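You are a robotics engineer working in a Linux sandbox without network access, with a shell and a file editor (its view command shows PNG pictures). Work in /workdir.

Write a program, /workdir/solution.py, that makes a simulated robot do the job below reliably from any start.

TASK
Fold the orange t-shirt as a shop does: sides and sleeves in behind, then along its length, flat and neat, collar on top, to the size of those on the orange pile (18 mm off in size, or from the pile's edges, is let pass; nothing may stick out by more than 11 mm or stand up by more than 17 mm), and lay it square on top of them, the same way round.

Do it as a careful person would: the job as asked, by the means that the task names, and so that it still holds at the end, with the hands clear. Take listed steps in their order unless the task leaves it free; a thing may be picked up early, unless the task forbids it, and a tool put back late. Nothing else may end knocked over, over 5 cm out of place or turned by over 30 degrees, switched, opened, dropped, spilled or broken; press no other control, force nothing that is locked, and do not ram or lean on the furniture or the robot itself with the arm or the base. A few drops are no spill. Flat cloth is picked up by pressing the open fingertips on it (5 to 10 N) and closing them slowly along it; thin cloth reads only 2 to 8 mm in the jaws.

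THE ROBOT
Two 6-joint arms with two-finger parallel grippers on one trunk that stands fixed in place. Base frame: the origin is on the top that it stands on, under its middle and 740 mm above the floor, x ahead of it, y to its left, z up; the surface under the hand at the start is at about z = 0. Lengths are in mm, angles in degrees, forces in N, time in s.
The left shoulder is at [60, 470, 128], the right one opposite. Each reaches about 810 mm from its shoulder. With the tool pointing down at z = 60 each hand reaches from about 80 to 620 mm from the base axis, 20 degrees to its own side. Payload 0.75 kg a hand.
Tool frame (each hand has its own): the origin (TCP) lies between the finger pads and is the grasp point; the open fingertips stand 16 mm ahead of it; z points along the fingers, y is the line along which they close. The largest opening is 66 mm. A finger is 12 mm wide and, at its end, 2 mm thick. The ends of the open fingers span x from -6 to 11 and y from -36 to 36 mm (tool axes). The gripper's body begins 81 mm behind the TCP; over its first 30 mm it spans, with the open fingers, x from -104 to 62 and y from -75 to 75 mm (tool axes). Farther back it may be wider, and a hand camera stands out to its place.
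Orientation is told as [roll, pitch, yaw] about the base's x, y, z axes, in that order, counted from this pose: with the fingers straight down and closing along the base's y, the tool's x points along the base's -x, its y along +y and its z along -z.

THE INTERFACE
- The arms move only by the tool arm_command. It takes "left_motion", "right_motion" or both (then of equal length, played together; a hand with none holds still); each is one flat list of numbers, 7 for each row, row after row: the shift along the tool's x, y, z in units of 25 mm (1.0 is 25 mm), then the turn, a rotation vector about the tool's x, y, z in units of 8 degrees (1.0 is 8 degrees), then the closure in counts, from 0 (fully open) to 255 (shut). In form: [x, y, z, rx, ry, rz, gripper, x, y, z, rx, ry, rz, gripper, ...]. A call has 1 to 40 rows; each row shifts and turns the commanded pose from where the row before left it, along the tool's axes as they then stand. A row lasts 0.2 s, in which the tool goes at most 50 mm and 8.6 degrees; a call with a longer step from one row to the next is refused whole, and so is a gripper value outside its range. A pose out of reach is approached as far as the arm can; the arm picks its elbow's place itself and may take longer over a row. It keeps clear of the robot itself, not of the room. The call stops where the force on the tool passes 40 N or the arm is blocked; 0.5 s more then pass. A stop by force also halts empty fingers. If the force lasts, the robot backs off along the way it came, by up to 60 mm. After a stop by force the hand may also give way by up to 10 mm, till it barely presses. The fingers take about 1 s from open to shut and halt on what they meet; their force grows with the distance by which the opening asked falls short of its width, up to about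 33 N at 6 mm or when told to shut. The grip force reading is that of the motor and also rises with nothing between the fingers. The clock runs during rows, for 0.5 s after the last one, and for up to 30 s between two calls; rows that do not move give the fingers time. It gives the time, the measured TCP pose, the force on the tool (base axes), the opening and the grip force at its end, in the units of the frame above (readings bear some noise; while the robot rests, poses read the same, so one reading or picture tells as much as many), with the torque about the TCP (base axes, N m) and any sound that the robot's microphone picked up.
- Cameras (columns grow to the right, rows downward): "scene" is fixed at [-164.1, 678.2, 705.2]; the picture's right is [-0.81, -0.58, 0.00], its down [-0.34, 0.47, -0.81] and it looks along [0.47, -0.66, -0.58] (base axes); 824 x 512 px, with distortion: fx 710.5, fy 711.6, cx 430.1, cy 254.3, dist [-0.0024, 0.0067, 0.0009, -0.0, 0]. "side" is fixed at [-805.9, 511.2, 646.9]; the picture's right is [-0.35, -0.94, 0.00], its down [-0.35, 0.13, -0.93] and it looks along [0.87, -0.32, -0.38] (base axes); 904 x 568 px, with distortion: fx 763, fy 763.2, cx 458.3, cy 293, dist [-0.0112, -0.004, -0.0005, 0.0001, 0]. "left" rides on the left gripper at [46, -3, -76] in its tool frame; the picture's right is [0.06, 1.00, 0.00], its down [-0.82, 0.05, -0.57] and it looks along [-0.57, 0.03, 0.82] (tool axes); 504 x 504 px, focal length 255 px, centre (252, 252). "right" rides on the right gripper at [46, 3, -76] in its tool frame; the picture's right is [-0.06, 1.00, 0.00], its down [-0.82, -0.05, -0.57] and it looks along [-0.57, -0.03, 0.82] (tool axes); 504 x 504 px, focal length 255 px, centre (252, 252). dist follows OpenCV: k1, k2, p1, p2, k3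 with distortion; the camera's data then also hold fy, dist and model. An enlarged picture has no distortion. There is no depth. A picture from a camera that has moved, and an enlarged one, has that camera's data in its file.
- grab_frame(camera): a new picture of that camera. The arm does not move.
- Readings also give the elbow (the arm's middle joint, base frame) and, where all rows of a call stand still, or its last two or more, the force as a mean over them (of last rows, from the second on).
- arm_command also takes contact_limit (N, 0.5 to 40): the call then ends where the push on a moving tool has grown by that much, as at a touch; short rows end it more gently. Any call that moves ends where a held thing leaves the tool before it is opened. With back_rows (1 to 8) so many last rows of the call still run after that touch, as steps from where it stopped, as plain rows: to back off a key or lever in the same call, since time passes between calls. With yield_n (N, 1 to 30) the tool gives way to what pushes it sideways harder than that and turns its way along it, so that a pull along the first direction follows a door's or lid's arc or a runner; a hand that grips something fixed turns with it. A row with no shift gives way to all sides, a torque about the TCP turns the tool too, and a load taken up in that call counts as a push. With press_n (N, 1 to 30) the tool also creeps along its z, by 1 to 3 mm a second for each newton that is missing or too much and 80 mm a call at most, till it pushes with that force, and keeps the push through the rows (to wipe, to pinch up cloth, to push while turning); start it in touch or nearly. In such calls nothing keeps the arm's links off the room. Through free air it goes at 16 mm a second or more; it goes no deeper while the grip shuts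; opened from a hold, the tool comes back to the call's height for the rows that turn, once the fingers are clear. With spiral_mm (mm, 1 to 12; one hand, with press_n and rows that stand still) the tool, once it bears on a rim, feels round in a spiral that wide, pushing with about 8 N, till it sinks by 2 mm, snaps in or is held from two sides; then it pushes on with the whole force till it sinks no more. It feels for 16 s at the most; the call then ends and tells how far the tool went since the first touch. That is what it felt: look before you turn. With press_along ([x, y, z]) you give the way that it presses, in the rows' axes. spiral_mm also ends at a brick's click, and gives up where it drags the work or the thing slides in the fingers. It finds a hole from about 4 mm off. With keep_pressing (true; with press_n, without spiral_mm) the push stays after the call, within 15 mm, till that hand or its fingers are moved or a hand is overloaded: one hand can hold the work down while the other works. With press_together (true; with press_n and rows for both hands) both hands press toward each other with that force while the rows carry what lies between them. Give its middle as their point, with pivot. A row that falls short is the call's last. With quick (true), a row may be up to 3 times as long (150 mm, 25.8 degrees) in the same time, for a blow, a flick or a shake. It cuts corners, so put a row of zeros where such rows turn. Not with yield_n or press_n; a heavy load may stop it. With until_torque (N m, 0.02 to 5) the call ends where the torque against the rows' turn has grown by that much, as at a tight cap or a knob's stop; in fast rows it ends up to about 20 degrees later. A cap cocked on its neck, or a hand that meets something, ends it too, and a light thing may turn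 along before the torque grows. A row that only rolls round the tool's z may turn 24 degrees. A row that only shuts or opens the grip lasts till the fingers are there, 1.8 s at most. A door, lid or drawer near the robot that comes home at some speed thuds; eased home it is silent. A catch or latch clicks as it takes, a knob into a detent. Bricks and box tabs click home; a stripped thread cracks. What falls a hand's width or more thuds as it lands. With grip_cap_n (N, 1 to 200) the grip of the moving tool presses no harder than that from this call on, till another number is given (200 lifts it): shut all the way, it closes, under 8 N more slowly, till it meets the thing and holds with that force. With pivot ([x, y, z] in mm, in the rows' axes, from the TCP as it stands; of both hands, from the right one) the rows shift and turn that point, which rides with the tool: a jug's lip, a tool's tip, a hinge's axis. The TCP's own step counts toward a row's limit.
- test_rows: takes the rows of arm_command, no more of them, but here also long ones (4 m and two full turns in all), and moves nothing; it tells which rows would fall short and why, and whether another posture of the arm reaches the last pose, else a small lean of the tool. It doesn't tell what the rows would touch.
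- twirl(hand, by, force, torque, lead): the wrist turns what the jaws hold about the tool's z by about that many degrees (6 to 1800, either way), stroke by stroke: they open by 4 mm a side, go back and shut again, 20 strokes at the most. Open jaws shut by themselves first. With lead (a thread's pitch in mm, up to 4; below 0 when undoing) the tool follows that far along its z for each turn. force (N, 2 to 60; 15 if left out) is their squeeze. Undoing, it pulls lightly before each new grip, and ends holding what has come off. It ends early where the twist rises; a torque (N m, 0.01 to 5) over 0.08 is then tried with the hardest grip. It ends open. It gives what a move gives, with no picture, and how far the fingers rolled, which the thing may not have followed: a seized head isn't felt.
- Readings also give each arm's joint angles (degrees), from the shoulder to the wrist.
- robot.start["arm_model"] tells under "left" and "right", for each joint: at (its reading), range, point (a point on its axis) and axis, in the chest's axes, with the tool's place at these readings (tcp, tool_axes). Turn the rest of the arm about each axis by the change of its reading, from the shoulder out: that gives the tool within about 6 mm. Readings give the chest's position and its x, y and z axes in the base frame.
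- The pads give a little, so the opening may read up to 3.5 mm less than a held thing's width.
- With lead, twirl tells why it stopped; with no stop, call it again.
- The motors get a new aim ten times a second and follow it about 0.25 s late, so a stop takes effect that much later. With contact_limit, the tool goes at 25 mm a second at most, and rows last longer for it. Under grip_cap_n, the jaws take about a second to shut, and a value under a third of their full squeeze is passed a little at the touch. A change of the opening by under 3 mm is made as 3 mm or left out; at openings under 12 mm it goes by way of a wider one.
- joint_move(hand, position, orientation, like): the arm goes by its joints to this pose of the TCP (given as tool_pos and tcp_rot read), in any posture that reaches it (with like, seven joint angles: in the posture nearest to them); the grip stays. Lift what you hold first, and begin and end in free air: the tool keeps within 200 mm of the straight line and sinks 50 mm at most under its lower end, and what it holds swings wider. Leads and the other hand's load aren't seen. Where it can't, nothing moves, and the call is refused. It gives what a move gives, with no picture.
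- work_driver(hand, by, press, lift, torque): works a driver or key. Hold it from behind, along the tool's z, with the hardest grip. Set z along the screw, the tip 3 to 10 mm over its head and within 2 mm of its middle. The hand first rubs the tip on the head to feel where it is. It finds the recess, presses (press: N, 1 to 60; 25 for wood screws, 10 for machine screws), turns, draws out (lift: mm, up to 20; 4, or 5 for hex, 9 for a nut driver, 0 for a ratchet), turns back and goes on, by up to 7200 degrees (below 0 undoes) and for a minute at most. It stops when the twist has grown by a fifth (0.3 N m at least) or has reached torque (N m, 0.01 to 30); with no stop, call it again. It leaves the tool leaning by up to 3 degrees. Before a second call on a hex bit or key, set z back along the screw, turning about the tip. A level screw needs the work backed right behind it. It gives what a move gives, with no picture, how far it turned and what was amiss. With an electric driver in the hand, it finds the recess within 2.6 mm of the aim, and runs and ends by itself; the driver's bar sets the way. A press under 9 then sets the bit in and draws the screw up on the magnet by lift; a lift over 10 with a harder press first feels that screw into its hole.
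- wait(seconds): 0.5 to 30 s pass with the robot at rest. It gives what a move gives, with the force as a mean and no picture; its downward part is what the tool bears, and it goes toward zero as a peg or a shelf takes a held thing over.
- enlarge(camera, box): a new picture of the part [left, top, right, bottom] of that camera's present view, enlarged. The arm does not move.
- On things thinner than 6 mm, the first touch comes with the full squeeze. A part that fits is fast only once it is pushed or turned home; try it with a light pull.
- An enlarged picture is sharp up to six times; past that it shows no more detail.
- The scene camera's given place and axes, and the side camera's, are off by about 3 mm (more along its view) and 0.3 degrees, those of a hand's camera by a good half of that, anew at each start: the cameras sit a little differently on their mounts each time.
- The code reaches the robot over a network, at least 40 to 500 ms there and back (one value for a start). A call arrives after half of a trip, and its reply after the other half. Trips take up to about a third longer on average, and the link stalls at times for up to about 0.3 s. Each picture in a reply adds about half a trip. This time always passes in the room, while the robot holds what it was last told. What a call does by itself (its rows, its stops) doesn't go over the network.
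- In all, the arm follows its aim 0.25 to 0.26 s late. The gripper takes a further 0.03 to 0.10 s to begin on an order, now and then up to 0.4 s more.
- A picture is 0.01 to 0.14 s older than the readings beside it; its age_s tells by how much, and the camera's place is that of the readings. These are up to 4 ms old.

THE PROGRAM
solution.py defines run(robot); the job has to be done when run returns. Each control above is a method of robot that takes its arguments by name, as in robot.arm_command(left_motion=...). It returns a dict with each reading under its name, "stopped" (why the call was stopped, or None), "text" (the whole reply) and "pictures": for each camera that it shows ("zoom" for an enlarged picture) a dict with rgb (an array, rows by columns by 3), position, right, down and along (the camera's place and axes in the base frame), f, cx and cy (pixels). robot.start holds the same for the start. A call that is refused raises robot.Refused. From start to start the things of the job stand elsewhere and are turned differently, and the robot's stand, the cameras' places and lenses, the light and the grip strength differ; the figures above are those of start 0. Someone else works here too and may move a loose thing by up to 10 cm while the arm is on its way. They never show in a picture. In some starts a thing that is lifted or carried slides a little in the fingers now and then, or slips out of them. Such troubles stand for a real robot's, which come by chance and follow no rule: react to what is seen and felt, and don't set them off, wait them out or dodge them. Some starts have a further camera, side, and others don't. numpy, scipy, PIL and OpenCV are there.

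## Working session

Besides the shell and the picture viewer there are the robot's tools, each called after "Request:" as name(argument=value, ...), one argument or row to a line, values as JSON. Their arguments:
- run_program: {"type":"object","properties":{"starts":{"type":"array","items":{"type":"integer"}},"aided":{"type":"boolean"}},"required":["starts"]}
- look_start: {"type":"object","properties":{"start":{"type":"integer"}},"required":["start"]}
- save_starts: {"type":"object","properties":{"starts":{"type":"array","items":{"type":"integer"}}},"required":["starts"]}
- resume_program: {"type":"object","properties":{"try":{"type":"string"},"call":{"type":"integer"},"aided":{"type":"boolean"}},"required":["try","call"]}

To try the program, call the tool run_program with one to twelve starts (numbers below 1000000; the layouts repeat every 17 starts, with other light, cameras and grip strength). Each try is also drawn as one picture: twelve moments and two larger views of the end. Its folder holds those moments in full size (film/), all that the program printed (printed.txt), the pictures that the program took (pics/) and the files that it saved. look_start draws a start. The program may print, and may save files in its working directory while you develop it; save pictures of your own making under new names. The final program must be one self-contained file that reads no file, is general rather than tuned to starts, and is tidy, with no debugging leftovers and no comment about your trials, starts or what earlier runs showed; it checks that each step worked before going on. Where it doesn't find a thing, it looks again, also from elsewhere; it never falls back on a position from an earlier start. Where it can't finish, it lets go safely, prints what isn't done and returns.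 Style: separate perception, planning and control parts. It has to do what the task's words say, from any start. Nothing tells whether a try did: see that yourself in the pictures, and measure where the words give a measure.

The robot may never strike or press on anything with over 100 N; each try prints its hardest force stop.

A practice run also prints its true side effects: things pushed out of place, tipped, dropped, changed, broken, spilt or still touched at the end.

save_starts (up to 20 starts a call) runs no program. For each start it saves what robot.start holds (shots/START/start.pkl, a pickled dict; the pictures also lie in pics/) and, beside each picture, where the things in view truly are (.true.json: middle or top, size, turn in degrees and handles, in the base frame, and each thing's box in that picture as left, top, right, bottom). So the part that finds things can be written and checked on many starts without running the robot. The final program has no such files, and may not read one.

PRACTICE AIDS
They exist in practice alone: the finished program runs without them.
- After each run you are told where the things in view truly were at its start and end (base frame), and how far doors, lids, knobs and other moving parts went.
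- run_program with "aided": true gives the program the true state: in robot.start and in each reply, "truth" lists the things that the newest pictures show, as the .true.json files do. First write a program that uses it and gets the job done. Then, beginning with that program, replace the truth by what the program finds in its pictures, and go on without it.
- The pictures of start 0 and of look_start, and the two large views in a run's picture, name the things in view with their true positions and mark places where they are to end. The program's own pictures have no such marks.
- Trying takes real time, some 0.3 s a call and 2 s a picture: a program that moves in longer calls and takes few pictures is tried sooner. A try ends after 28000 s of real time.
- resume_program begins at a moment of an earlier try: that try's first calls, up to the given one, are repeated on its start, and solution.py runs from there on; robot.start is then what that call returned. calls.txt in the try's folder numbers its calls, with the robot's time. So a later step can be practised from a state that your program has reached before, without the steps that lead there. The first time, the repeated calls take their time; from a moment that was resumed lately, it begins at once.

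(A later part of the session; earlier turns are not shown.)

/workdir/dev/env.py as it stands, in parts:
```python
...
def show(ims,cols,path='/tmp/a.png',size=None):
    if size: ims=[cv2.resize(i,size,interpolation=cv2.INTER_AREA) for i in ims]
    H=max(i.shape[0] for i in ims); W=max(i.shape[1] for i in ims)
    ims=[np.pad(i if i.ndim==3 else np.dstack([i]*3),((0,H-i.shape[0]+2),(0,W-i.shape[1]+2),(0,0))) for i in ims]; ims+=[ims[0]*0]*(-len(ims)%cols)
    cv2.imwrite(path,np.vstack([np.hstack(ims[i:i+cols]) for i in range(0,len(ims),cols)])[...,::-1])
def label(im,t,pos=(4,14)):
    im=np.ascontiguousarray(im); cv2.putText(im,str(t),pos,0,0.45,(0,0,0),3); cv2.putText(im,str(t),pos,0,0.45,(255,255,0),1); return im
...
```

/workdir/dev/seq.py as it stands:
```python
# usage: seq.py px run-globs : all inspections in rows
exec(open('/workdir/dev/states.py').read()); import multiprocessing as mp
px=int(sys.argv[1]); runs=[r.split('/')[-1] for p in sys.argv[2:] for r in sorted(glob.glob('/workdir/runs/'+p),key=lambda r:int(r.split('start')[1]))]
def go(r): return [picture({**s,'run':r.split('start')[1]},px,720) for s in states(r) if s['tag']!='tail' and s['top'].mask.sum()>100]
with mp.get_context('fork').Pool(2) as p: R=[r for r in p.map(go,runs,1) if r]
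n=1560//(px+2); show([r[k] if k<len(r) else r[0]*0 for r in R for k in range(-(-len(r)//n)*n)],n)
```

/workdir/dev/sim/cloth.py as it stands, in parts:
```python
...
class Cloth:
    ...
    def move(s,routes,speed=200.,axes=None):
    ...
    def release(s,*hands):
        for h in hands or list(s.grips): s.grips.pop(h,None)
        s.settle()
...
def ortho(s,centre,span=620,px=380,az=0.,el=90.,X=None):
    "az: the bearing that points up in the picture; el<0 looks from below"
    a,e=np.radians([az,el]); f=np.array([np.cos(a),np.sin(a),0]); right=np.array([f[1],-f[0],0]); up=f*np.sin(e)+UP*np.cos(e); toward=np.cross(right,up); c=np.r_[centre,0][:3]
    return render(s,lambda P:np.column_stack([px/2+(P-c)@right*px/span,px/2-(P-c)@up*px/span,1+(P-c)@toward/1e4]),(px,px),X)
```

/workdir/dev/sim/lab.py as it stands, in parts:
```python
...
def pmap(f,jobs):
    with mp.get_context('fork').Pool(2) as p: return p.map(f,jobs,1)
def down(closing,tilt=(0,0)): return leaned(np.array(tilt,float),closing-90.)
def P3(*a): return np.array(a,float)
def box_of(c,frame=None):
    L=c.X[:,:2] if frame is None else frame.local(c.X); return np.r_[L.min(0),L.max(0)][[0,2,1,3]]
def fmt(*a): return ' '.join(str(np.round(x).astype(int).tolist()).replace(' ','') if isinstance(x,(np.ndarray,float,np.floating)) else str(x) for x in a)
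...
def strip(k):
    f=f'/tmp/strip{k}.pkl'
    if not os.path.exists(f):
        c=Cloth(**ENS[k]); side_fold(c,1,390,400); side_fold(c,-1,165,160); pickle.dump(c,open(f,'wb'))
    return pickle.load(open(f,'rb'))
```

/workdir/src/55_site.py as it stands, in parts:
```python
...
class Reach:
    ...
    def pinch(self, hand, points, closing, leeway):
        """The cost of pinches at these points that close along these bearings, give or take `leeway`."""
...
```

View /tmp/a.png

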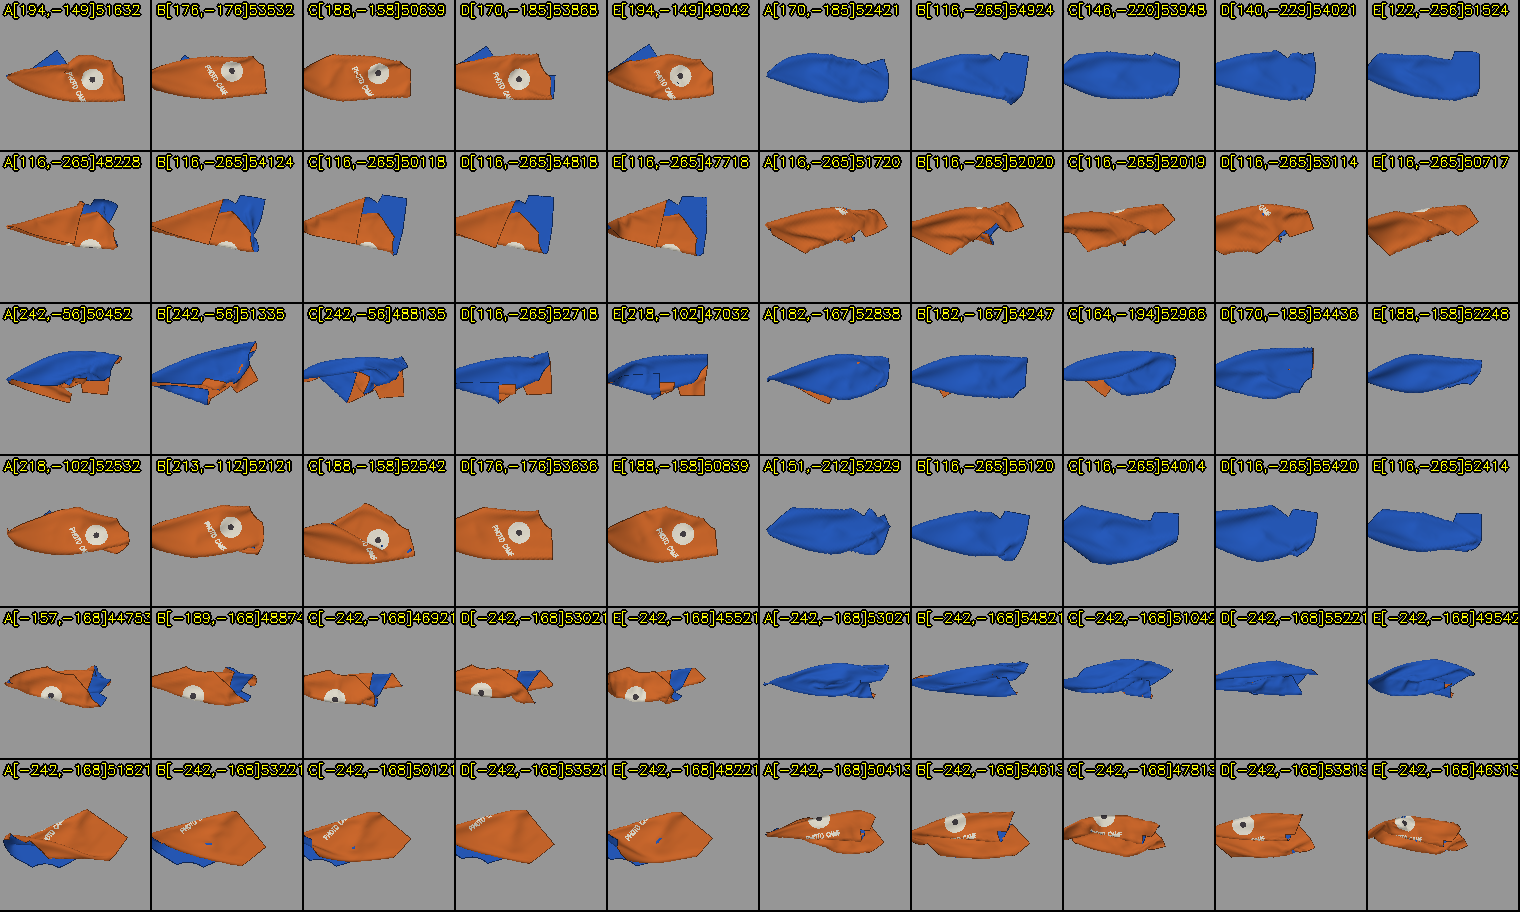

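```bash
cd /workdir; for r in 019_start{2,4,9,11,15} 01{5,6,7,8}_start5; do echo "== $r $(head -1 runs/$r/trace.txt | cut -c1-200)"; grep -E '^# (strip|regular|packet|over)' runs/$r/trace.txt | tail -6 | cut -c1-210; done; cat dev/packets.py dev/sim/stack.py dev/t_common.py | cut -c1-250
```

```text
== 019_start2 # {'time': 340.0, 'strip': (204.0, 0.012), 'tuck_in': 185.0, 'tuck_up': 195.0}
# strip [210.4, 194.2] [0.6, -5.2]
# regular 480.0 201.4 2.9 [2.2, -10.1]
# strip [212.6, 195.7] [2.7, -3.6]
# regular 483.0 203.2 2.5 [-2.0, -6.6]
# packet 6 [-17.7, 6.3] -1.2 61.2
# over [[-25, -11, -16, -8, -13, -18, -20, -25, -25, -16, -25], [-4, -1, 1, 3, 4, 3, 3, 1, -2, -8, -25], [-25, 6, 23, 31, 30, 27, 23, 15, 10, 49, 70], [-25, -10, -8, -5, -4, -2, 0, -1, -1, -6, -25]]
== 019_start4 # {'time': 340.0, 'strip': (200.0, 0.035)}
# strip [215.6, 183.7] [-1.3, -2.7]
# regular 467.5 197.9 15.2 [18.0, -4.4]
# packet 6 [1.9, -3.9] 18.1 66.4
# over [[-25, -20, -13, -15, -25, -25, -25, -25, -4, -14, -25], [-25, -2, 5, 9, 9, 9, 6, 3, -2, -7, -11], [-25, -3, 10, 8, 7, 4, 1, -4, -8, -13, -16], [-25, 2, 2, 6, 9, 17, 22, 9, 8, -8, -25]]
# packet 6 [2.8, -3.0] 7.7 67.1
# over [[-25, -18, -10, -13, -18, -18, -18, -17, -8, -20, -25], [-25, -1, 4, 6, 6, 6, 5, 2, -1, -5, -9], [-25, -11, 6, 7, 8, 6, 2, -1, 0, -5, -17], [-25, 1, 5, 7, 13, 18, 25, 14, 7, -7, -25]]
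== 019_start9 # {'time': 340.0, 'strip': (200.0, 0.035)}
# strip [219.4, 190.8] [2.5, 4.4]
# regular 483.0 203.5 2.1 [-0.8, -8.4]
# packet 6 [-11.0, -10.2] -1.1 66.3
# over [[-16, -12, -11, -13, -14, -15, -13, -7, -11, -10, -12], [-25, -7, -5, -2, -2, -1, -1, -2, -4, -5, -11], [-25, 10, 10, 10, 6, 4, 1, -4, -9, -8, -25], [-25, 0, 5, 10, 13, 16, 19, 22, 20, 6, -25]]
# packet 6 [-11.1, -7.8] 3.0 68.2
# over [[-25, -11, -9, -13, -15, -15, -13, -6, -11, -11, -12], [-25, -5, -3, -2, -1, 0, -1, -3, -5, -6, -14], [-25, 13, 14, 11, 9, 6, 3, -2, -6, -8, -25], [-25, -1, 4, 7, 10, 14, 13, 14, 12, 4, -25]]
== 019_start11 # {'time': 340.0}
# strip [202.6, 193.6] [-10.0, 0.2]
# regular 478.0 197.6 8.0 [1.8, -6.1]
# packet 6 [-1.4, -4.1] 0.6 72.6
# over [[-16, -13, -7, -3, -11, -15, -16, -17, -7, -14, -20], [-25, -7, -4, -1, 0, 2, 1, 1, 2, 0, -25], [-25, 2, 10, 8, 6, 5, 2, -1, -4, -6, -25], [-12, -8, -6, -2, 0, 2, 4, 8, 9, 8, -25]]
# packet 6 [-1.6, -5.2] -0.9 73.7
# over [[-15, -14, -10, -8, -14, -19, -19, -19, -10, -13, -25], [-25, -8, -4, 0, 1, 2, 2, 3, 2, -1, -25], [-25, -3, 12, 6, 3, 1, -2, -5, -6, -8, -25], [-7, -6, -4, -3, 0, 3, 5, 8, 12, 8, -25]]
== 019_start15 # {'time': 340.0, 'strip': (204.0, 0.012), 'tuck_in': 185.0, 'tuck_up': 195.0}
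# strip [211.8, 181.5] [2.0, -17.9]
# regular 484.0 194.9 4.1 [4.9, -0.5]
# packet 6 [-8.7, 4.6] 14.7 67.3
# over [[-25, -13, -14, -7, -10, -17, -25, -17, -14, -15, -19], [-25, -6, 2, 3, 4, 4, 2, 2, 0, -3, -5], [-25, 4, 16, 13, 7, 2, -1, -7, -11, -13, -25], [-5, -4, -4, -1, 2, 3, 6, 8, 9, 3, -25]]
# packet 6 [-8.7, 4.3] 7.1 66.2
# over [[-25, -13, -11, -4, -10, -16, -20, -16, -14, -15, -17], [-25, -7, 1, 3, 4, 5, 3, 3, -1, -4, -6], [-25, 2, 16, 12, 6, 2, -2, -7, -11, -13, -25], [-6, -3, -4, -1, 3, 3, 4, 7, 6, 4, -25]]
== 015_start5 # lay plan waist 40.0 34.1 -41.4
== 016_start5 # lay plan waist 40.0 35.5 -41.4
== 017_start5 # lay plan waist 40.0 35.6 -41.4
== 018_start5 # lay plan 40.0 37.4 -41.4
# packet 6 [-4.8, -6.8] -1.3 59.7
# over [[-18, -13, -6, -14, -18, -18, -17, -9, -12, -16, -24], [-4, -2, 1, 3, 2, 0, 0, -25, -25, -25, -25], [-25, 8, 17, 19, 15, 11, 6, 3, 4, 3, -4], [-9, -25, -25, 4, 11, -25, 18, 23, 23, 13, -25]]
# packet 6 [-5.0, -8.3] -2.5 59.7
# over [[-17, -11, -10, -14, -17, -18, -16, -6, -10, -14, -22], [-6, -5, 1, 0, 2, 0, 0, -25, -25, -25, -25], [-25, 8, 11, 13, 8, 8, 4, 3, 3, 2, -6], [-8, -25, -25, 6, 11, 15, 17, 19, 21, 11, -25]]
# packet 6 [-3.5, -5.8] -1.1 61.1
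# over [[-1, 3, 19, 24, 29, 30, 28, 29, 11, 3, -2], [15, -25, -25, -25, -25, -25, -25, -25, -25, -25, -25], [3, 37, 38, 34, 29, 23, 23, 18, 16, -25, 12], [-25, -25, 34, -25, -25, -25, -25, 30, 26, 15, 3]]
# usage: packets.py px tags run-globs : top view and the enlarged pictures at these tags
exec(open('/workdir/dev/tops.py').read().split("if __name__")[0])
px=int(sys.argv[1]); tags=sys.argv[2].split(','); rows=[]
for run in [r.split('/')[-1] for p in sys.argv[3:] for r in sorted(glob.glob('/workdir/runs/'+p),key=lambda r:int(r.split('start')[1]))]:
    L,X=loadlog(run); c=Calibration(L[0][2]); c.values=X.get('cal',c.values); views=[]; zooms=[]; truth={}; m=4; n=0
    for name,k,o in L[1:]:
        n+=name!='note'
        if name=='grab_frame': views.append(View(k['camera'],list(o['pictures'].values())[0],c)); zooms=[]
        if name=='enlarge': zooms.append(o['pictures']['zoom']['rgb'])
        if name in('grab_frame','enlarge'):
            for t in o.get('truth') or []: truth[t['name'][:3]+str(t['centre'][2]>20 or t['name'][0]=='o')]=t
        if name=='note' and o.startswith(('inspect','pileat')): m=int(o.split()[-1])
        if name=='note' and o.startswith('zoomed') and o.split()[1] in tags:
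            tag=o.split()[1]; t=truth['oraTrue']; final=tag not in('first','strip'); p=truth.get('folTrue')
            if final: B=Box(np.array(p['centre'][:2]),heading(p['yaw']+90.),244.,215.); size=340.
            else: H=np.array(t['own_corners'][:2]).mean(0)[:2]; N=np.array(t['neck'][:2]); B=Box((H+N)/2+7*unit(N-H),unit(N-H),484.,215.); size=560.
            g=Grid((-size/2,-size/2),(size/2,size/2),size/px); P=at_height(B.point(*np.moveaxis(g.points(),-1,0)),52. if final else 8.)
            best=np.zeros(g.shape); im=np.zeros(g.shape+(3,),'u1')
            V_=views[-m:]; sc=[]
            for v in V_:
                q=v.project(P).astype('f4'); ok=cv2.remap(usable_pixels(v,None).astype('f4'),q,None,1)>0.9; s=v.position-at_height(B.centre,50.); w=ok*(ok.mean()**3*(s[2]/norm(s))**3+1e-6)
                im[w>best]=cv2.remap(v.rgb,q,None,cv2.INTER_CUBIC)[w>best]; best=np.maximum(best,w)
            im=np.clip(im*(215/np.percentile(im[...,0],85)),0,255).astype('u1')[:px,:px].copy()
            cv2.polylines(im,[g.to_pixels(B.local(B.corners())).round().astype(np.int32)],True,(0,255,255),1)
            for q,col in zip(t['own_corners']+[t['neck']],[(0,0,255)]*2+[(0,200,0)]*2+[(255,0,255)]): cv2.circle(im,tuple(g.to_pixels(B.local(np.array(q))).round().astype(int).tolist()),3,col,-1)
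            row=[label(im,f"{run.split('start')[1]} {n} {tag} z{t['top_z']}")]
            for z in (zooms+[im*0]*2)[:int(os.environ.get('Z',2))]:
                f=px/max(z.shape[:2]); z=cv2.resize(z,None,fx=f,fy=f,interpolation=cv2.INTER_AREA); row.append(np.clip(z*(215/max(np.percentile(z[...,0],85),1)),0,255).astype('u1'))
            rows+=row
k=int(os.environ.get('Z',2))+1; show(rows,1560//(px+2)//k*k)
# usage: VARS="[dict,...]" stack.py layouts : branch at the last fold
exec(open('/workdir/dev/sim/robot.py').read()); exec(open('/workdir/dev/sim/lab.py').read().split('\n',1)[1]); exec(open('/workdir/dev/e6.py').read()); import traceback
trace=truth=DEV_zoom=DEV_look=lambda *a:0; calibrate=lambda *a:1.0; V=dict(BASE)
def prepared(n):
    f=f'/tmp/pre{n}.pkl'
    if not os.path.exists(f):
        c=Cloth(**ENS[n%4]); table,pc,pa,heap=WORLDS[n%17]; site=Site(table,Pile(np.array(pc,float),heading(pa) if np.ndim(pa)==0 else np.array(pa),244.,215.,41.),Reach())
        c.place(site.placements.best(site.laying_cost(BY_HEM,HANDS[n%2]))[0],True); r=SimRobot(n%17,c,slop=1.5,seed=n); r.extra={}; j=Job(r); j.survey(); strip=j.make_strip(); j.fetch_pile(strip); j.top.views=None
        pickle.dump((r,j,strip),open(f,'wb'))
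    return pickle.load(open(f,'rb'))
def go(job):
    n,var=job; V.clear(); V.update(BASE); r,j,strip=prepared(n); V.update(var); c=r.c; c.film=[c.t+1.5,0.4]; j.locate_pile=lambda *a:j.pile
    try: j.stack(strip)
    except Trouble as t: print(n,var,t); return []
    print(n,var,fmt(box_of(c,c.pile),c.X[:,2].max()-41),flush=True); az=bearing(c.pile.ahead); film=c.film[2:]
    ims=[label(ortho(c,c.pile.centre,330,190,az),fmt(n,*var.values()))]
    if os.environ.get('FILM'):
        for X in [film[k] for k in np.linspace(0,len(film)-2,15).astype(int)]:
            g=X[norm(c.P-[0,58]).argmin()]-X[norm(c.P-[0,-58]).argmin()]; ims.append(ortho(c,X.mean(0),420,190,bearing(g)+35,15,X))
    return ims
if __name__=='__main__':
    N=[int(n) for n in sys.argv[1:]]; pmap(lambda n:0,[]) if 0 else 0
    def prep(n): prepared(n); return 0
    pmap(prep,N); R=pmap(go,[(n,v) for v in eval(os.environ.get('VARS','[{}]')) for n in N]); show(sum(R,[]),8 if os.environ.get('FILM') else len(N))
STRIP=Box(np.array([333.4,-132.0]),heading(-128.9),480.,212.)
def air_fold(job,w=78.,at=3.):
    s=STRIP; grasp=Grasp(BY_WAIST,at_height(s.point(*pair(at,w).T),0.),bearing(s.ahead),True)
    job.hands.lay(plan_stacking(grasp,job.site.on_left,s,job.pile),BY_WAIST,job.pile)
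```

```bash
cd /workdir; Z=0 python3 dev/packets.py 308 strip,stacked '019_start9' '019_start11' '019_start15'
```

```text
(no output)
```

View /tmp/a.png

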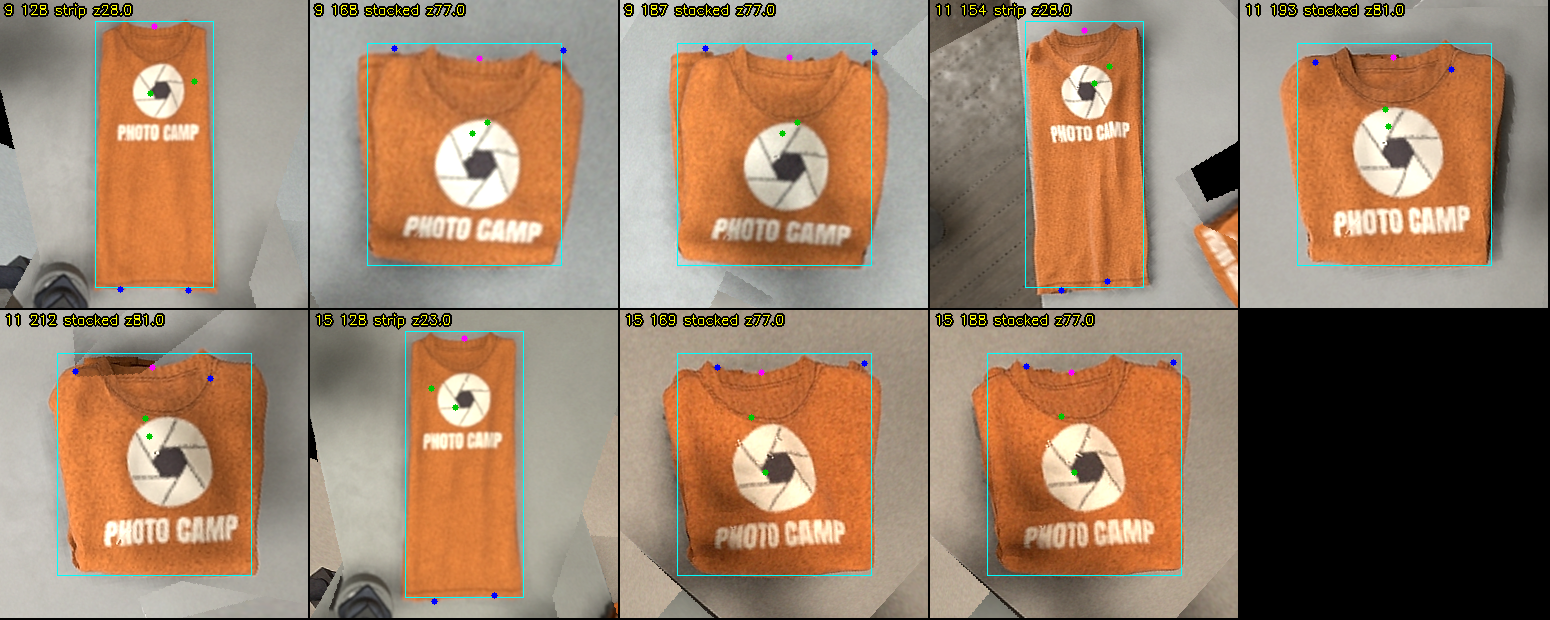

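```bash
cd /workdir; cat > dev/sim/t6.py <<'E'
exec(open('/workdir/dev/sim/lab.py').read())
def widths(c,top):
    X=c.X; k=(c.P[:,0]>0)==top; out=[]
    for a in(-95,-30,35,90):
        m=k&(abs(X[:,0]-a)<14); out.append(np.ptp(X[m,1]) if m.any() else 0)
    return np.array(out)
def go(job):
    k,w,op,taut=job; c=strip(k); W=np.ptp(c.X[abs(c.P[:,0])<15,1]); y0=c.X[abs(c.P[:,0])<15,1]; y0=(y0.max()+y0.min())/2
    g=W/2-w; c.pinch({'left':(P3(3,y0+g,0),down(0)),'right':(P3(3,y0-g,0),down(0))},op)
    R={h:[P3(3,y0+s*g,0),P3(200,y0+s*(g+taut),247),P3(197,s*(g+taut),285),P3(-92,s*(g+taut),22)] for h,s in(('left',1),('right',-1))}
    c.move(R,180); c.release()
    print(job,fmt(W,'top',widths(c,True),'hem',widths(c,False),box_of(c),c.X[:,2].max()),flush=True)
    return [label(ortho(c,[0,0],330,150),fmt(*job)),ortho(c,[0,0],330,150,el=-90)]
J=[(k,w,op,t) for w,op,t in eval(sys.argv[1]) for k in range(4)]
show(sum(pmap(go,J),[]),8)
E
time python3 dev/sim/t6.py "[(28,66,2),(40,66,2),(52,66,2),(28,40,2),(45,40,2)]" | sort -t, -k3,3n -k2,2n -k1,1
```

```text
(0, 28, 40, 2) 202 top [194,204,225,229] hem [197,208,210,202] [-115,131,-116,117] 41
(1, 28, 40, 2) 201 top [190,209,223,225] hem [208,214,220,232] [-115,129,-113,120] 43
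(2, 28, 40, 2) 200 top [207,219,233,236] hem [210,210,210,214] [-120,126,-120,116] 30
(3, 28, 40, 2) 206 top [195,216,221,218] hem [204,213,215,216] [-117,135,-108,124] 42
(0, 45, 40, 2) 202 top [194,201,203,205] hem [202,217,213,209] [-121,131,-107,119] 36
(1, 45, 40, 2) 201 top [194,204,205,204] hem [201,189,199,186] [-113,132,-103,107] 41
(2, 45, 40, 2) 200 top [199,215,219,216] hem [204,204,196,212] [-117,129,-117,112] 48
(3, 45, 40, 2) 206 top [201,204,213,208] hem [205,201,189,202] [-111,128,-105,110] 42
(0, 28, 66, 2) 202 top [205,215,228,228] hem [206,214,221,225] [-127,113,-118,116] 29
(1, 28, 66, 2) 201 top [198,213,219,206] hem [210,212,221,221] [-127,114,-109,118] 35
(2, 28, 66, 2) 200 top [207,213,216,216] hem [210,215,218,218] [-130,113,-112,107] 35
(3, 28, 66, 2) 206 top [189,214,248,227] hem [206,212,209,174] [-124,113,-124,127] 41
(0, 40, 66, 2) 202 top [204,214,216,202] hem [206,210,208,199] [-126,112,-118,104] 34
(1, 40, 66, 2) 201 top [196,208,214,193] hem [200,208,215,207] [-126,113,-110,119] 30
(2, 40, 66, 2) 200 top [206,212,216,210] hem [209,210,218,220] [-137,107,-114,107] 33
(3, 40, 66, 2) 206 top [199,202,219,212] hem [204,203,214,192] [-123,117,-117,114] 48
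(0, 52, 66, 2) 202 top [195,201,203,202] hem [201,201,194,148] [-126,113,-106,102] 39
(1, 52, 66, 2) 201 top [189,199,195,181] hem [197,211,211,211] [-121,115,-110,104] 35
(2, 52, 66, 2) 200 top [201,206,210,213] hem [209,211,210,201] [-130,112,-109,106] 35
(3, 52, 66, 2) 206 top [194,208,206,206] hem [201,202,186,172] [-123,116,-104,114] 51
real	0m35.627s
user	1m9.987s
sys	0m0.116s
```

View /tmp/a.png

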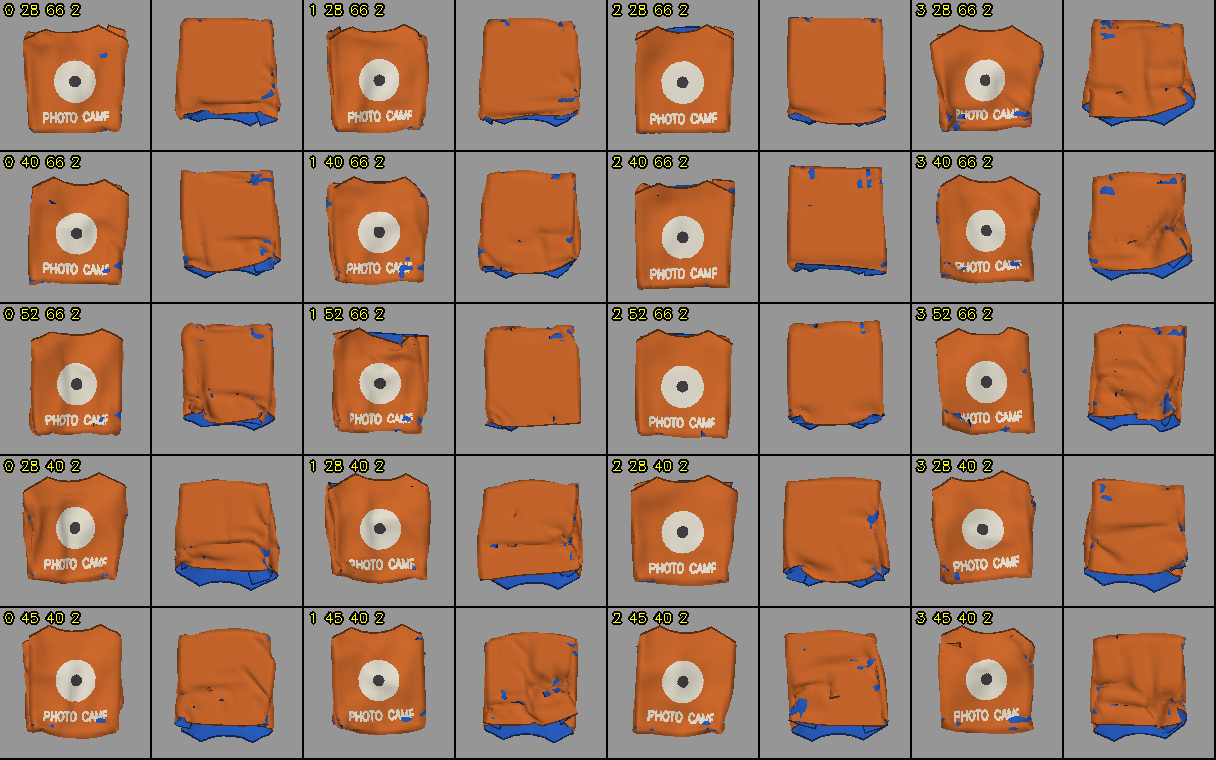

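```bash
cd /workdir; grep -hE 'STOP' runs/01[2349]*/trace.txt | sed -E 's/.*STOP //; s/[0-9.]+/N/g' | cut -c1-110 | sort | uniq -c | sort -rn | head; echo; grep -E 'held thing' runs/01[49]*/trace.txt | sed -E 's/F\[[^]]*\]//g; s/STOP.*//; s/runs.//; s/trace.txt//' | cut -c1-170; echo; grep -E '^# trouble' runs/01[49]*/trace.txt | sed -E 's/runs.//; s/trace.txt//'; echo; grep -hE '^# pinched' runs/019*/trace.txt | grep -oE '\] [0-9.]+ \[' | awk '{print int($2)}' | sort -n | uniq -c | tr '\n' ';'
```

```text
     16 stopped in row N (left hand): the held thing left the tool; the commanded pose is now the measured one ['stopp
      6 stopped in row N (right hand): the held thing left the tool; the commanded pose is now the measured one ['stop
      2 stopped in row N (left hand): the force on the tool passed its limit at N N (the readings are from after the s
      1 stopped in row N (right hand): the arm was blocked (arm near the robot's body); the commanded pose is now the 
      1 stopped in row N (left hand): the held thing left the tool; the commanded pose is now the measured one ['stops
      1 stopped in row N (left hand): the arm was blocked (arm near the other arm); the commanded pose is now the meas

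014_start1/:22 arm_command rows=5 t=34.7 real=45 {} l:[153.7, 219.3, 21.2]  g10.0 
014_start12/:120 arm_command rows=5 t=248.9 real=21 {} l:[253.6, 203.1, 18.6]  g8.6 r:[454.1, -139.0, 18.7]  g5.6 
014_start13/:22 arm_command rows=5 t=44.1 real=55 {} l:[188.4, 169.3, 20.8]  g12.0 
014_start3/:107 arm_command rows=5 t=228.1 real=18 {} r:[149.7, -171.5, 20.2]  g8.3 
014_start4/:23 arm_command rows=5 t=35.3 real=67 {} l:[139.8, 176.5, 22.1]  g8.6 
014_start4/:61 arm_command rows=5 t=133.6 real=35 {} l:[267.5, -30.9, 17.2]  g8.6 
014_start4/:113 arm_command rows=24 t=265.1 real=33 {} l:[205.2, 60.2, 141.7]  g0.0 r:[-9.8, -320.4, 144.8]  g2.3 
014_start5/:22 arm_command rows=5 t=33.0 real=53 {} l:[164.0, 41.1, 23.9]  g17.2 
014_start8/:69 arm_command rows=5 t=141.3 real=36 {} l:[402.0, 189.4, 21.2]  g14.4 r:[529.9, -79.0, 21.7]  g16.8 
019_start0/:34 arm_command rows=30 t=74.5 real=64 {} r:[262.2, 25.2, 528.8]  g0.0 
019_start0/:92 arm_command rows=5 t=199.5 real=24 {} l:[371.8, 36.5, 18.8]  g8.4 
019_start14/:43 arm_command rows=5 t=84.3 real=17 {} l:[277.7, 25.8, 19.9]  g16.8 
019_start3/:179 arm_command rows=27 t=405.8 real=56 {} l:[157.9, 298.1, 49.8]  g2.1 r:[157.4, -201.3, 57.2]  g0.0 
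019_start6/:24 arm_command rows=5 t=39.5 real=32 {} l:[170.4, 191.3, 25.0]  g14.5 
019_start7/:59 arm_command rows=5 t=115.5 real=21 {} r:[313.1, -30.2, 21.7]  g17.6 
019_start7/:158 arm_command rows=5 t=328.7 real=11 {} l:[461.1, 191.6, 18.3]  g6.3 

014_start0/:# trouble the arms were stopped on their way
014_start0/:# trouble the arms were stopped on their way
014_start3/:# trouble the arms were stopped on their way
014_start4/:# trouble the left hand holds no cloth
019_start0/:# trouble the right hand holds no cloth
019_start0/:# trouble the arms were stopped on their way
019_start2/:# trouble the arms were stopped on their way
019_start3/:# trouble the right hand holds no cloth
019_start3/:# trouble the cloth is out of reach
019_start3/:# trouble the robot refused a move
019_start3/:# trouble the right hand holds no cloth

      1 0;      3 1;     35 2;     49 3;     14 4;      7 5;     23 6;     31 7;     12 8;
```

```bash
cd /workdir; python3 dev/seq.py 140 019_start0 019_start3 019_start4 019_start6 019_start9 019_start10 019_start11 019_start14 019_start15 019_start2
```

```text
(no output)
```

View /tmp/a.png

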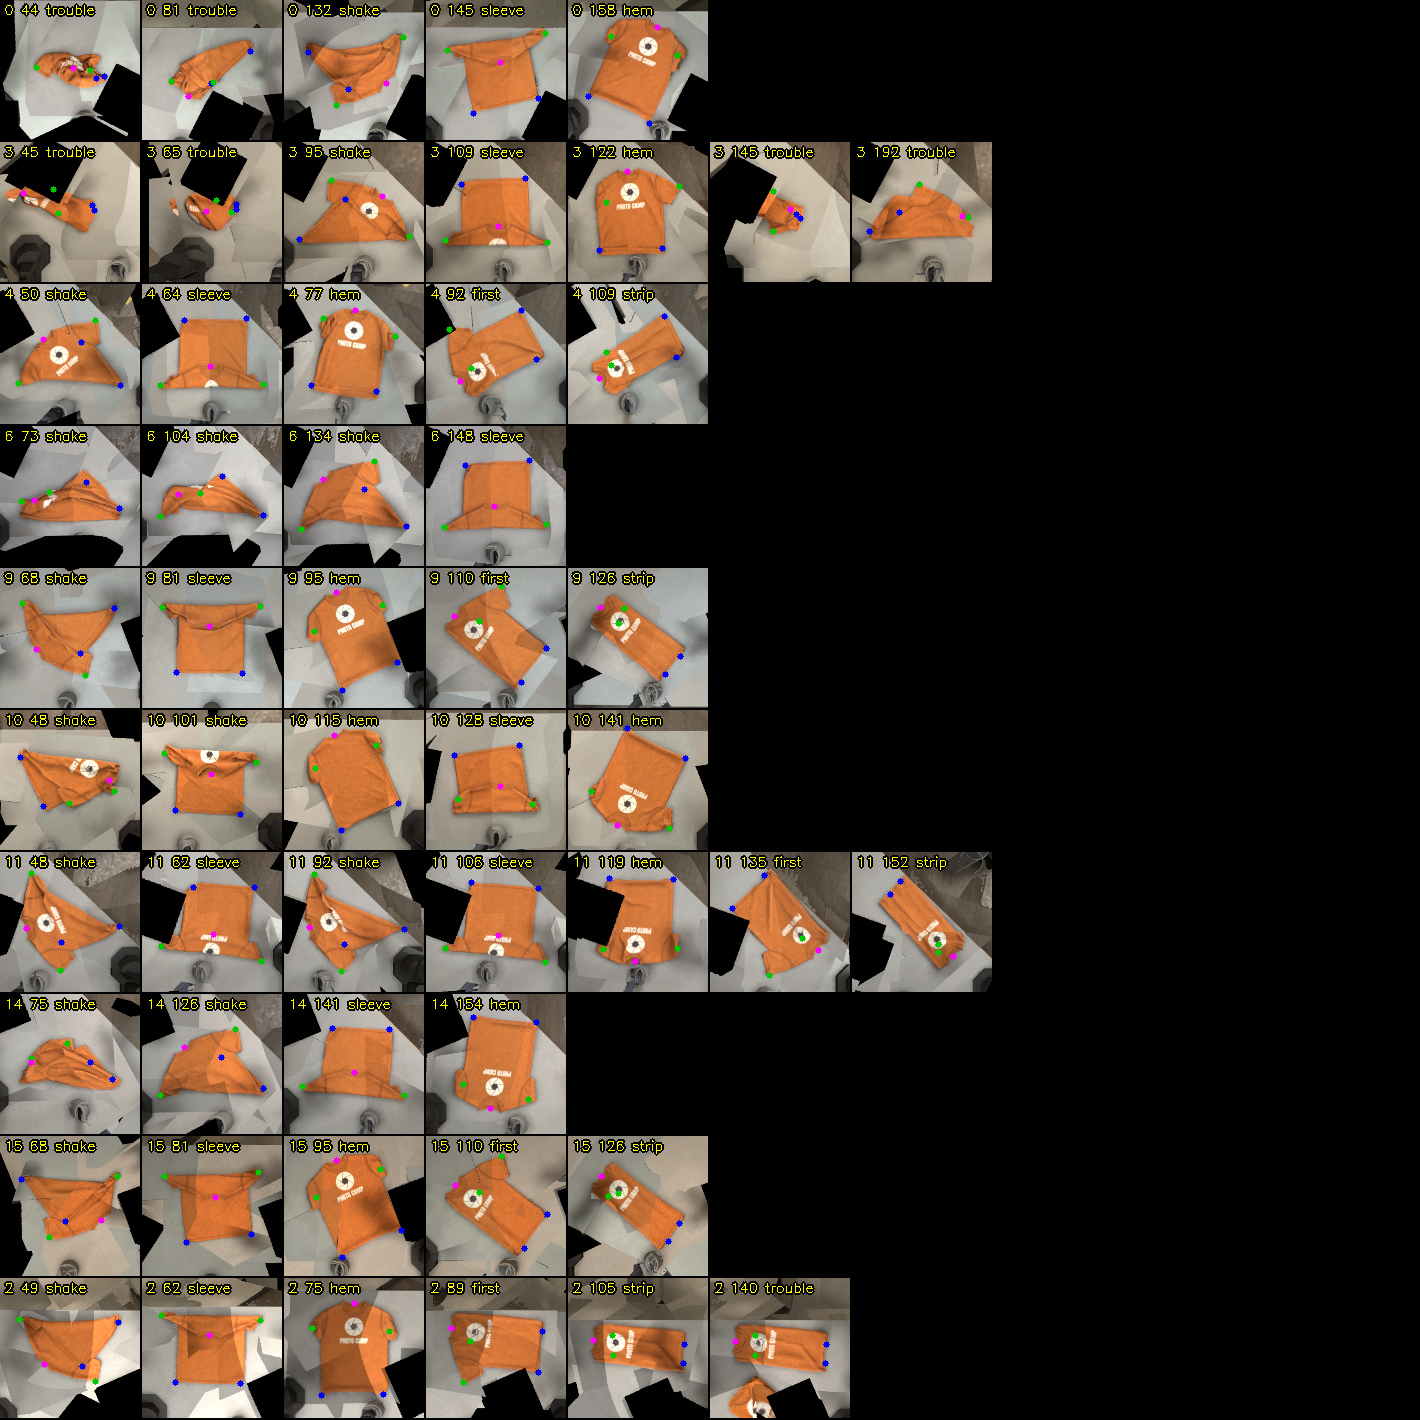

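```bash
cd /workdir; for s in 11 10; do echo == $s; grep -E '^# (seen|options|lay |flat|first|inspect)' runs/019_start$s/trace.txt | cut -c1-170; done; echo == 3; awk '/^122 /,/^146 /' runs/019_start3/trace.txt | grep -v grab_frame | grep -v truth| cut -c1-330;  echo == 2; awk '/^105 /,/^141 /' runs/019_start2/trace.txt | grep -v grab_frame | grep -v '# truth'| cut -c1-260
```

```text
== 11
# seen   None  
# options []
# inspect shake 4
# seen collar  None up 
# options [(66, False, 'l'), (52, False, 'r'), (59, False, 'l'), (63, False, 'r')]
# lay plan 60.0 19.8 65.8
# lay sleeve right [[73.2, -105.5, 0.0], [527.9, 30.6, 0.0]] [194.0, -64.0] 172.5
# inspect sleeve 4
# seen   None  
# options []
# inspect shake 4
# seen collar  None up 
# options [(67, False, 'l'), (52, False, 'r'), (59, False, 'l'), (64, False, 'r')]
# lay plan 60.0 19.0 64.3
# lay sleeve right [[73.1, -106.5, 0.0], [515.6, 38.6, 0.0]] [194.0, -64.0] 172.5
# inspect sleeve 4
# seen  hem 341.6 up 
# options [(999, True, 'l'), (53, True, 'r')]
# lay plan 60.0 47.1 3.9
# lay hem right [[411.2, -242.3, 0.0], [432.4, 68.6, 0.0]] [242.0, 0.0] 180.0
# inspect hem 4
# flat [-23.2, -25.0] 428 0
# seen  hem 334.8 up flat
# first options [(45, 1, 'l', False), (201, 1, 'l', True), (24, 1, 'r', False), (203, 1, 'r', True), (54, -1, 'l', False), (137, -1, 'l', True), (47, -1, 'r', False), (13
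# lay plan 45.0 44.7 48.6
# first False right 1.0 [[63.5, -63.1, 0.0], [457.2, -96.5, 0.0]] [402.0, -112.0] -135.0
# inspect first 4
# inspect strip 4
# lay plan 40.0 28.3 -59.0
== 10
# seen   None  
# options []
# inspect shake 4
# seen   None  
# options []
# inspect shake 4
# seen  hem 340.4 up 
# options [(17, True, 'l'), (999, True, 'r')]
# lay plan 60.0 63.2 25.7
# lay hem left [[195.6, 38.2, 0.0], [178.5, -271.7, 0.0]] [354.0, -112.0] 22.5
# inspect hem 4
# seen collar hem 337.6  
# options [(999, True, 'l'), (999, True, 'r'), (48, False, 'l'), (999, False, 'r'), (999, False, 'l'), (46, False, 'r')]
# lay plan 60.0 14.0 -32.2
# lay sleeve right [[519.3, -231.8, 0.0], [320.5, 84.2, 0.0]] [226.0, 0.0] 180.0
# inspect sleeve 4
# seen  hem 342.4 up 
# options [(69, True, 'l'), (13, True, 'r')]
# lay plan 60.0 23.7 -31.4
# lay hem right [[441.5, -110.4, 0.0], [393.3, 198.3, 0.0]] [338.0, -64.0] 157.5
# inspect hem 4
== 3
# inspect hem 4
# flat [-38.5, 6.0] 0 0
# seen collar hem 333.5 up flat
# first options [(23, 1, 'l', False), (498, 1, 'l', True), (999, 1, 'r', False), (999, 1, 'r', True), (28, -1, 'l', False), (441, -1, 'l', True), (25, -1, 'r', False), (476, -1, 'r', True)]
# lay plan 45.0 51.2 117.5
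# first False left 1.0 [[436.5, 137.1, 0.0], [47.0, 128.7, 0.0]] [226.0, 16.0] 120.0
123 arm_command rows=13 t=268.5 real=46 {'quick': True} r:[62.5, 118.4, 60.4] F[-6.2, -16.9, 1.1] g32.7
124 arm_command rows=11 t=271.3 real=30 {'quick': True} l:[435.6, 135.0, 78.2] F[-6.0, 6.5, -0.1] g32.9
125 arm_command rows=3 t=272.5 real=13 {} l:[437.3, 132.1, 46.5] F[1.2, -1.1, 3.5] g32.9 r:[65.7, 121.2, 28.6] F[1.5, 2.7, 2.2] g32.7
126 arm_command rows=4 t=273.9 real=15 {} l:[436.7, 133.9, 18.2] F[3.6, -2.5, 13.9] g32.9 r:[64.4, 123.3, 20.7] F[1.4, -0.5, 8.6] g32.4
127 arm_command rows=2 t=275.0 real=13 {} r:[64.0, 124.2, 20.5] F[0.1, -5.4, 13.1] g32.4
128 arm_command rows=5 t=282.4 real=96 {} l:[438.5, 134.8, 18.2] F[-2.1, 2.1, 11.2] g6.9 r:[63.5, 125.2, 20.5] F[-0.5, -4.5, 12.5] g7.6
# pinched left [-1.9, -0.9, -0.1] 6.9 [0.0, 0.0] 10.5 right [-1.7, -1.1, -10.5] 7.6 [-54.9, 12.2] 9.9
129 arm_command rows=39 t=285.8 real=43 {'quick': True} l:[442.1, 333.1, 289.3] F[9.2, -4.5, 5.2] g3.5 r:[295.2, -44.4, 266.6] F[-0.5, 0.1, -5.0] g2.8 ['right hand out of reach, approached as far as the arm can: row 14 (row 14: joint 6 at its end (1 is at the shoulder); short by 22.0 mm and 15.0 degrees)']
130 arm_command rows=25 t=286.6 real=10 {'quick': True} l:[429.4, 339.8, 304.1] F[9.0, -3.4, 4.9] g3.5 r:[295.2, -44.2, 268.0] F[-0.5, -0.8, -5.8] g2.8 ['right hand out of reach, approached as far as the arm can: row 1 (row 1: joint 6 at its end (1 is at the shoulder); short by 61.0 mm and 20.0 degrees)']
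131 wait rows=0 t=287.8 real=9 {'seconds': 0.5} l:[429.0, 340.0, 303.8] F[9.7, -3.8, 4.7] g3.5 r:[296.5, -44.8, 268.5] F[0.1, 0.2, -4.7] g2.8
# trouble the robot refused a move
132 arm_command rows=9 t=290.2 real=27 {'quick': True} r:[323.4, -99.1, 122.8] F[2.0, 6.8, 4.9] g2.3
133 arm_command rows=4 t=292.7 real=26 {} r:[328.1, -109.7, 114.8] F[-1.7, -2.1, 0.3] g36.3
134 arm_command rows=4 t=294.2 real=11 {} r:[325.9, -114.4, 172.2] F[0.3, -0.4, -4.6] g36.3
135 arm_command rows=15 t=297.8 real=33 {'quick': True} r:[331.8, -452.7, 262.5] F[6.8, 0.0, 3.3] g36.3
136 arm_command rows=10 t=300.4 real=31 {} l:[331.7, 111.8, 108.2] F[-2.8, 4.5, 2.3] g3.5
137 arm_command rows=4 t=302.6 real=22 {} l:[332.2, 111.4, 106.2] F[-4.5, 5.8, 0.1] g36.3
138 arm_command rows=4 t=304.1 real=3 {} l:[332.6, 110.8, 164.9] F[0.7, -0.7, -5.1] g36.3
139 arm_command rows=7 t=306.1 real=2 {'quick': True} l:[329.4, 455.4, 265.3] F[6.5, -0.8, 3.0] g36.3
140 arm_command rows=13 t=309.3 real=3 {'quick': True} l:[286.2, 276.3, 589.4] F[-0.7, 3.8, -9.7] g66.0 r:[356.5, -224.0, 553.5] F[-2.8, -7.4, -12.1] g66.0
143 arm_command rows=6 t=311.5 real=2 {'quick': True} l:[471.9, 147.0, 446.1] F[-3.7, 2.4, -4.1] g66.0 r:[379.2, -280.1, 489.3] F[3.2, 3.6, 7.2] g66.0
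# inspect trouble 4
# seen   None  
# options []
146 arm_command rows=14 t=316.1 real=6 {'quick': True} l:[459.2, 219.7, 87.0] F[0.2, -1.3, 2.2] g32.9 r:[330.3, -451.3, 265.5] F[-0.4, 1.3, 3.4] g66.0
== 2
# inspect strip 4
106 enlarge {'camera': 'scene', 'box': [486, 171, 824, 512]} real=2
107 enlarge {'camera': 'side', 'box': [0, 405, 488, 568]} real=2
# zoomed strip
# strip [210.4, 194.2] [0.6, -5.2]
# regular 480.0 201.4 2.9 [2.2, -10.1]
108 arm_command rows=6 t=245.1 real=3 {'quick': True} l:[233.6, 144.6, 534.1] F[2.6, -1.2, 0.7] g66.1 r:[168.7, -179.9, 317.2] F[3.6, 6.3, 4.8] g66.1
111 arm_command rows=8 t=247.9 real=3 {'quick': True} l:[290.9, 143.4, 414.7] F[2.7, -6.0, 5.0] g66.1 r:[241.4, -195.7, 273.7] F[5.4, 4.3, 3.7] g66.1
# pileat [144.3, -214.8] 23.4 34.4 4
# ptruth [143.0, -210.0, 31.0] 26.0
# ptruth [156.0, -212.0, 10.0] 23.0
# drag plan 1.2 [135.0, 180.0]
114 arm_command rows=13 t=253.0 real=6 {'quick': True} l:[325.8, 459.1, 265.1] F[0.6, -0.5, 1.7] g66.1 r:[148.1, -208.5, 122.8] F[0.4, 0.1, 2.0] g66.1
115 arm_command rows=3 t=254.3 real=2 {} r:[147.9, -209.3, 86.0] F[0.3, 0.8, 4.5] g66.1
116 arm_command rows=4 t=255.7 real=2 {} r:[145.6, -213.8, 57.7] F[0.4, 0.8, 3.9] g66.1
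117 arm_command rows=2 t=256.8 real=3 {} r:[145.7, -214.1, 56.0] F[-0.7, 1.3, 6.1] g66.1
118 arm_command rows=2 t=257.9 real=2 {} r:[145.4, -213.8, 54.2] F[-0.3, -0.1, 8.1] g66.1
119 arm_command rows=2 t=259.0 real=3 {} r:[145.6, -213.8, 53.6] F[-0.1, 0.0, 9.3] g66.1
120 arm_command rows=11 t=261.8 real=7 {'press_n': 8.0} r:[201.7, 5.2, 50.5] F[-4.5, -13.5, 8.5] g66.1
# dragged [-2.8, 1.9, 5.3] 5.3
121 arm_command rows=4 t=263.3 real=3 {} r:[197.0, 5.9, 88.9] F[0.2, 1.4, -4.8] g66.1
122 arm_command rows=7 t=265.4 real=3 {'quick': True} l:[219.7, 152.9, 362.2] F[-5.3, 5.7, -8.1] g66.1 r:[227.8, -145.9, 298.9] F[4.5, 5.4, 3.8] g66.1
125 arm_command rows=7 t=268.1 real=3 {'quick': True} l:[251.6, 364.2, 454.5] F[3.5, -1.1, 6.1] g66.1 r:[197.8, -137.1, 507.5] F[1.5, 1.2, 2.3] g66.1
# pileat [185.4, -3.9] 49.9 35.7 4
# lay plan 40.0 38.9 -33.7
# stack [[406.9, -106.2, 0.0], [551.4, -122.5, 0.0]] [478.8, -117.3] 83.5 [185.4, -3.9] 49.9
128 arm_command rows=10 t=271.6 real=4 {'quick': True} r:[543.6, -108.1, 67.6] F[-13.0, -11.9, -2.4] g66.1
129 arm_command rows=12 t=274.7 real=5 {'quick': True} l:[416.4, -74.0, 96.5] F[-7.7, 16.4, -2.3] g66.1 ['left hand out of reach, approached as far as the arm can: row 12 (row 12: the arm would meet the other arm; short by 36.0 mm and 6.0 degrees)']
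130 arm_command rows=4 t=275.6 real=1 {} l:[418.4, -74.6, 95.4] F[3.6, -9.7, 3.2] g66.1 r:[545.2, -106.8, 67.5] F[2.2, 1.9, 0.5] g66.1 STOP stopped in row 2 (left hand): the arm was blocked (arm near the other arm); the commanded pose is now the measured one [
# trouble the arms were stopped on their way
131 arm_command rows=4 t=277.7 real=2 {} l:[418.0, -73.6, 95.9] F[2.7, -4.5, 2.6] g36.0 ['stops so far: 1']
132 arm_command rows=4 t=279.4 real=2 {} l:[417.5, -72.1, 147.9] F[3.1, -5.9, -2.7] g36.0 ['stops so far: 1']
133 arm_command rows=4 t=281.5 real=2 {} r:[545.0, -108.0, 68.6] F[-12.1, -10.5, -2.6] g36.0 ['stops so far: 1']
134 arm_command rows=5 t=283.2 real=2 {} r:[541.8, -109.3, 120.8] F[1.4, 1.9, -5.1] g36.0 ['stops so far: 1']
135 arm_command rows=9 t=285.7 real=3 {'quick': True} l:[262.2, 154.4, 521.7] F[4.6, -4.9, 9.7] g66.1 r:[483.3, -203.1, 405.8] F[16.2, 4.5, 10.0] g66.1 ['stops so far: 1']
138 arm_command rows=7 t=288.4 real=3 {'quick': True} l:[499.1, 145.6, 287.1] F[1.7, -0.2, 3.8] g66.1 r:[223.4, -145.1, 530.8] F[2.4, 6.1, 10.7] g66.1 ['stops so far: 1']
# inspect trouble 4
# ptruth [180.0, 2.0, 31.0] 53.0
# ptruth [190.0, -2.0, 10.0] 48.0
# strip [212.6, 195.7] [2.7, -3.6]
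# regular 483.0 203.2 2.5 [-2.0, -6.6]
# lay plan 40.0 39.5 -33.4
# stack [[407.5, -103.9, 0.0], [553.7, -121.1, 0.0]] [480.2, -115.5] 83.3 [185.4, -3.9] 49.9
141 arm_command rows=10 t=292.1 real=4 {'quick': True} r:[549.0, -118.7, 80.1] F[-14.1, -11.4, -3.2] g66.1 ['stops so far: 1']
```

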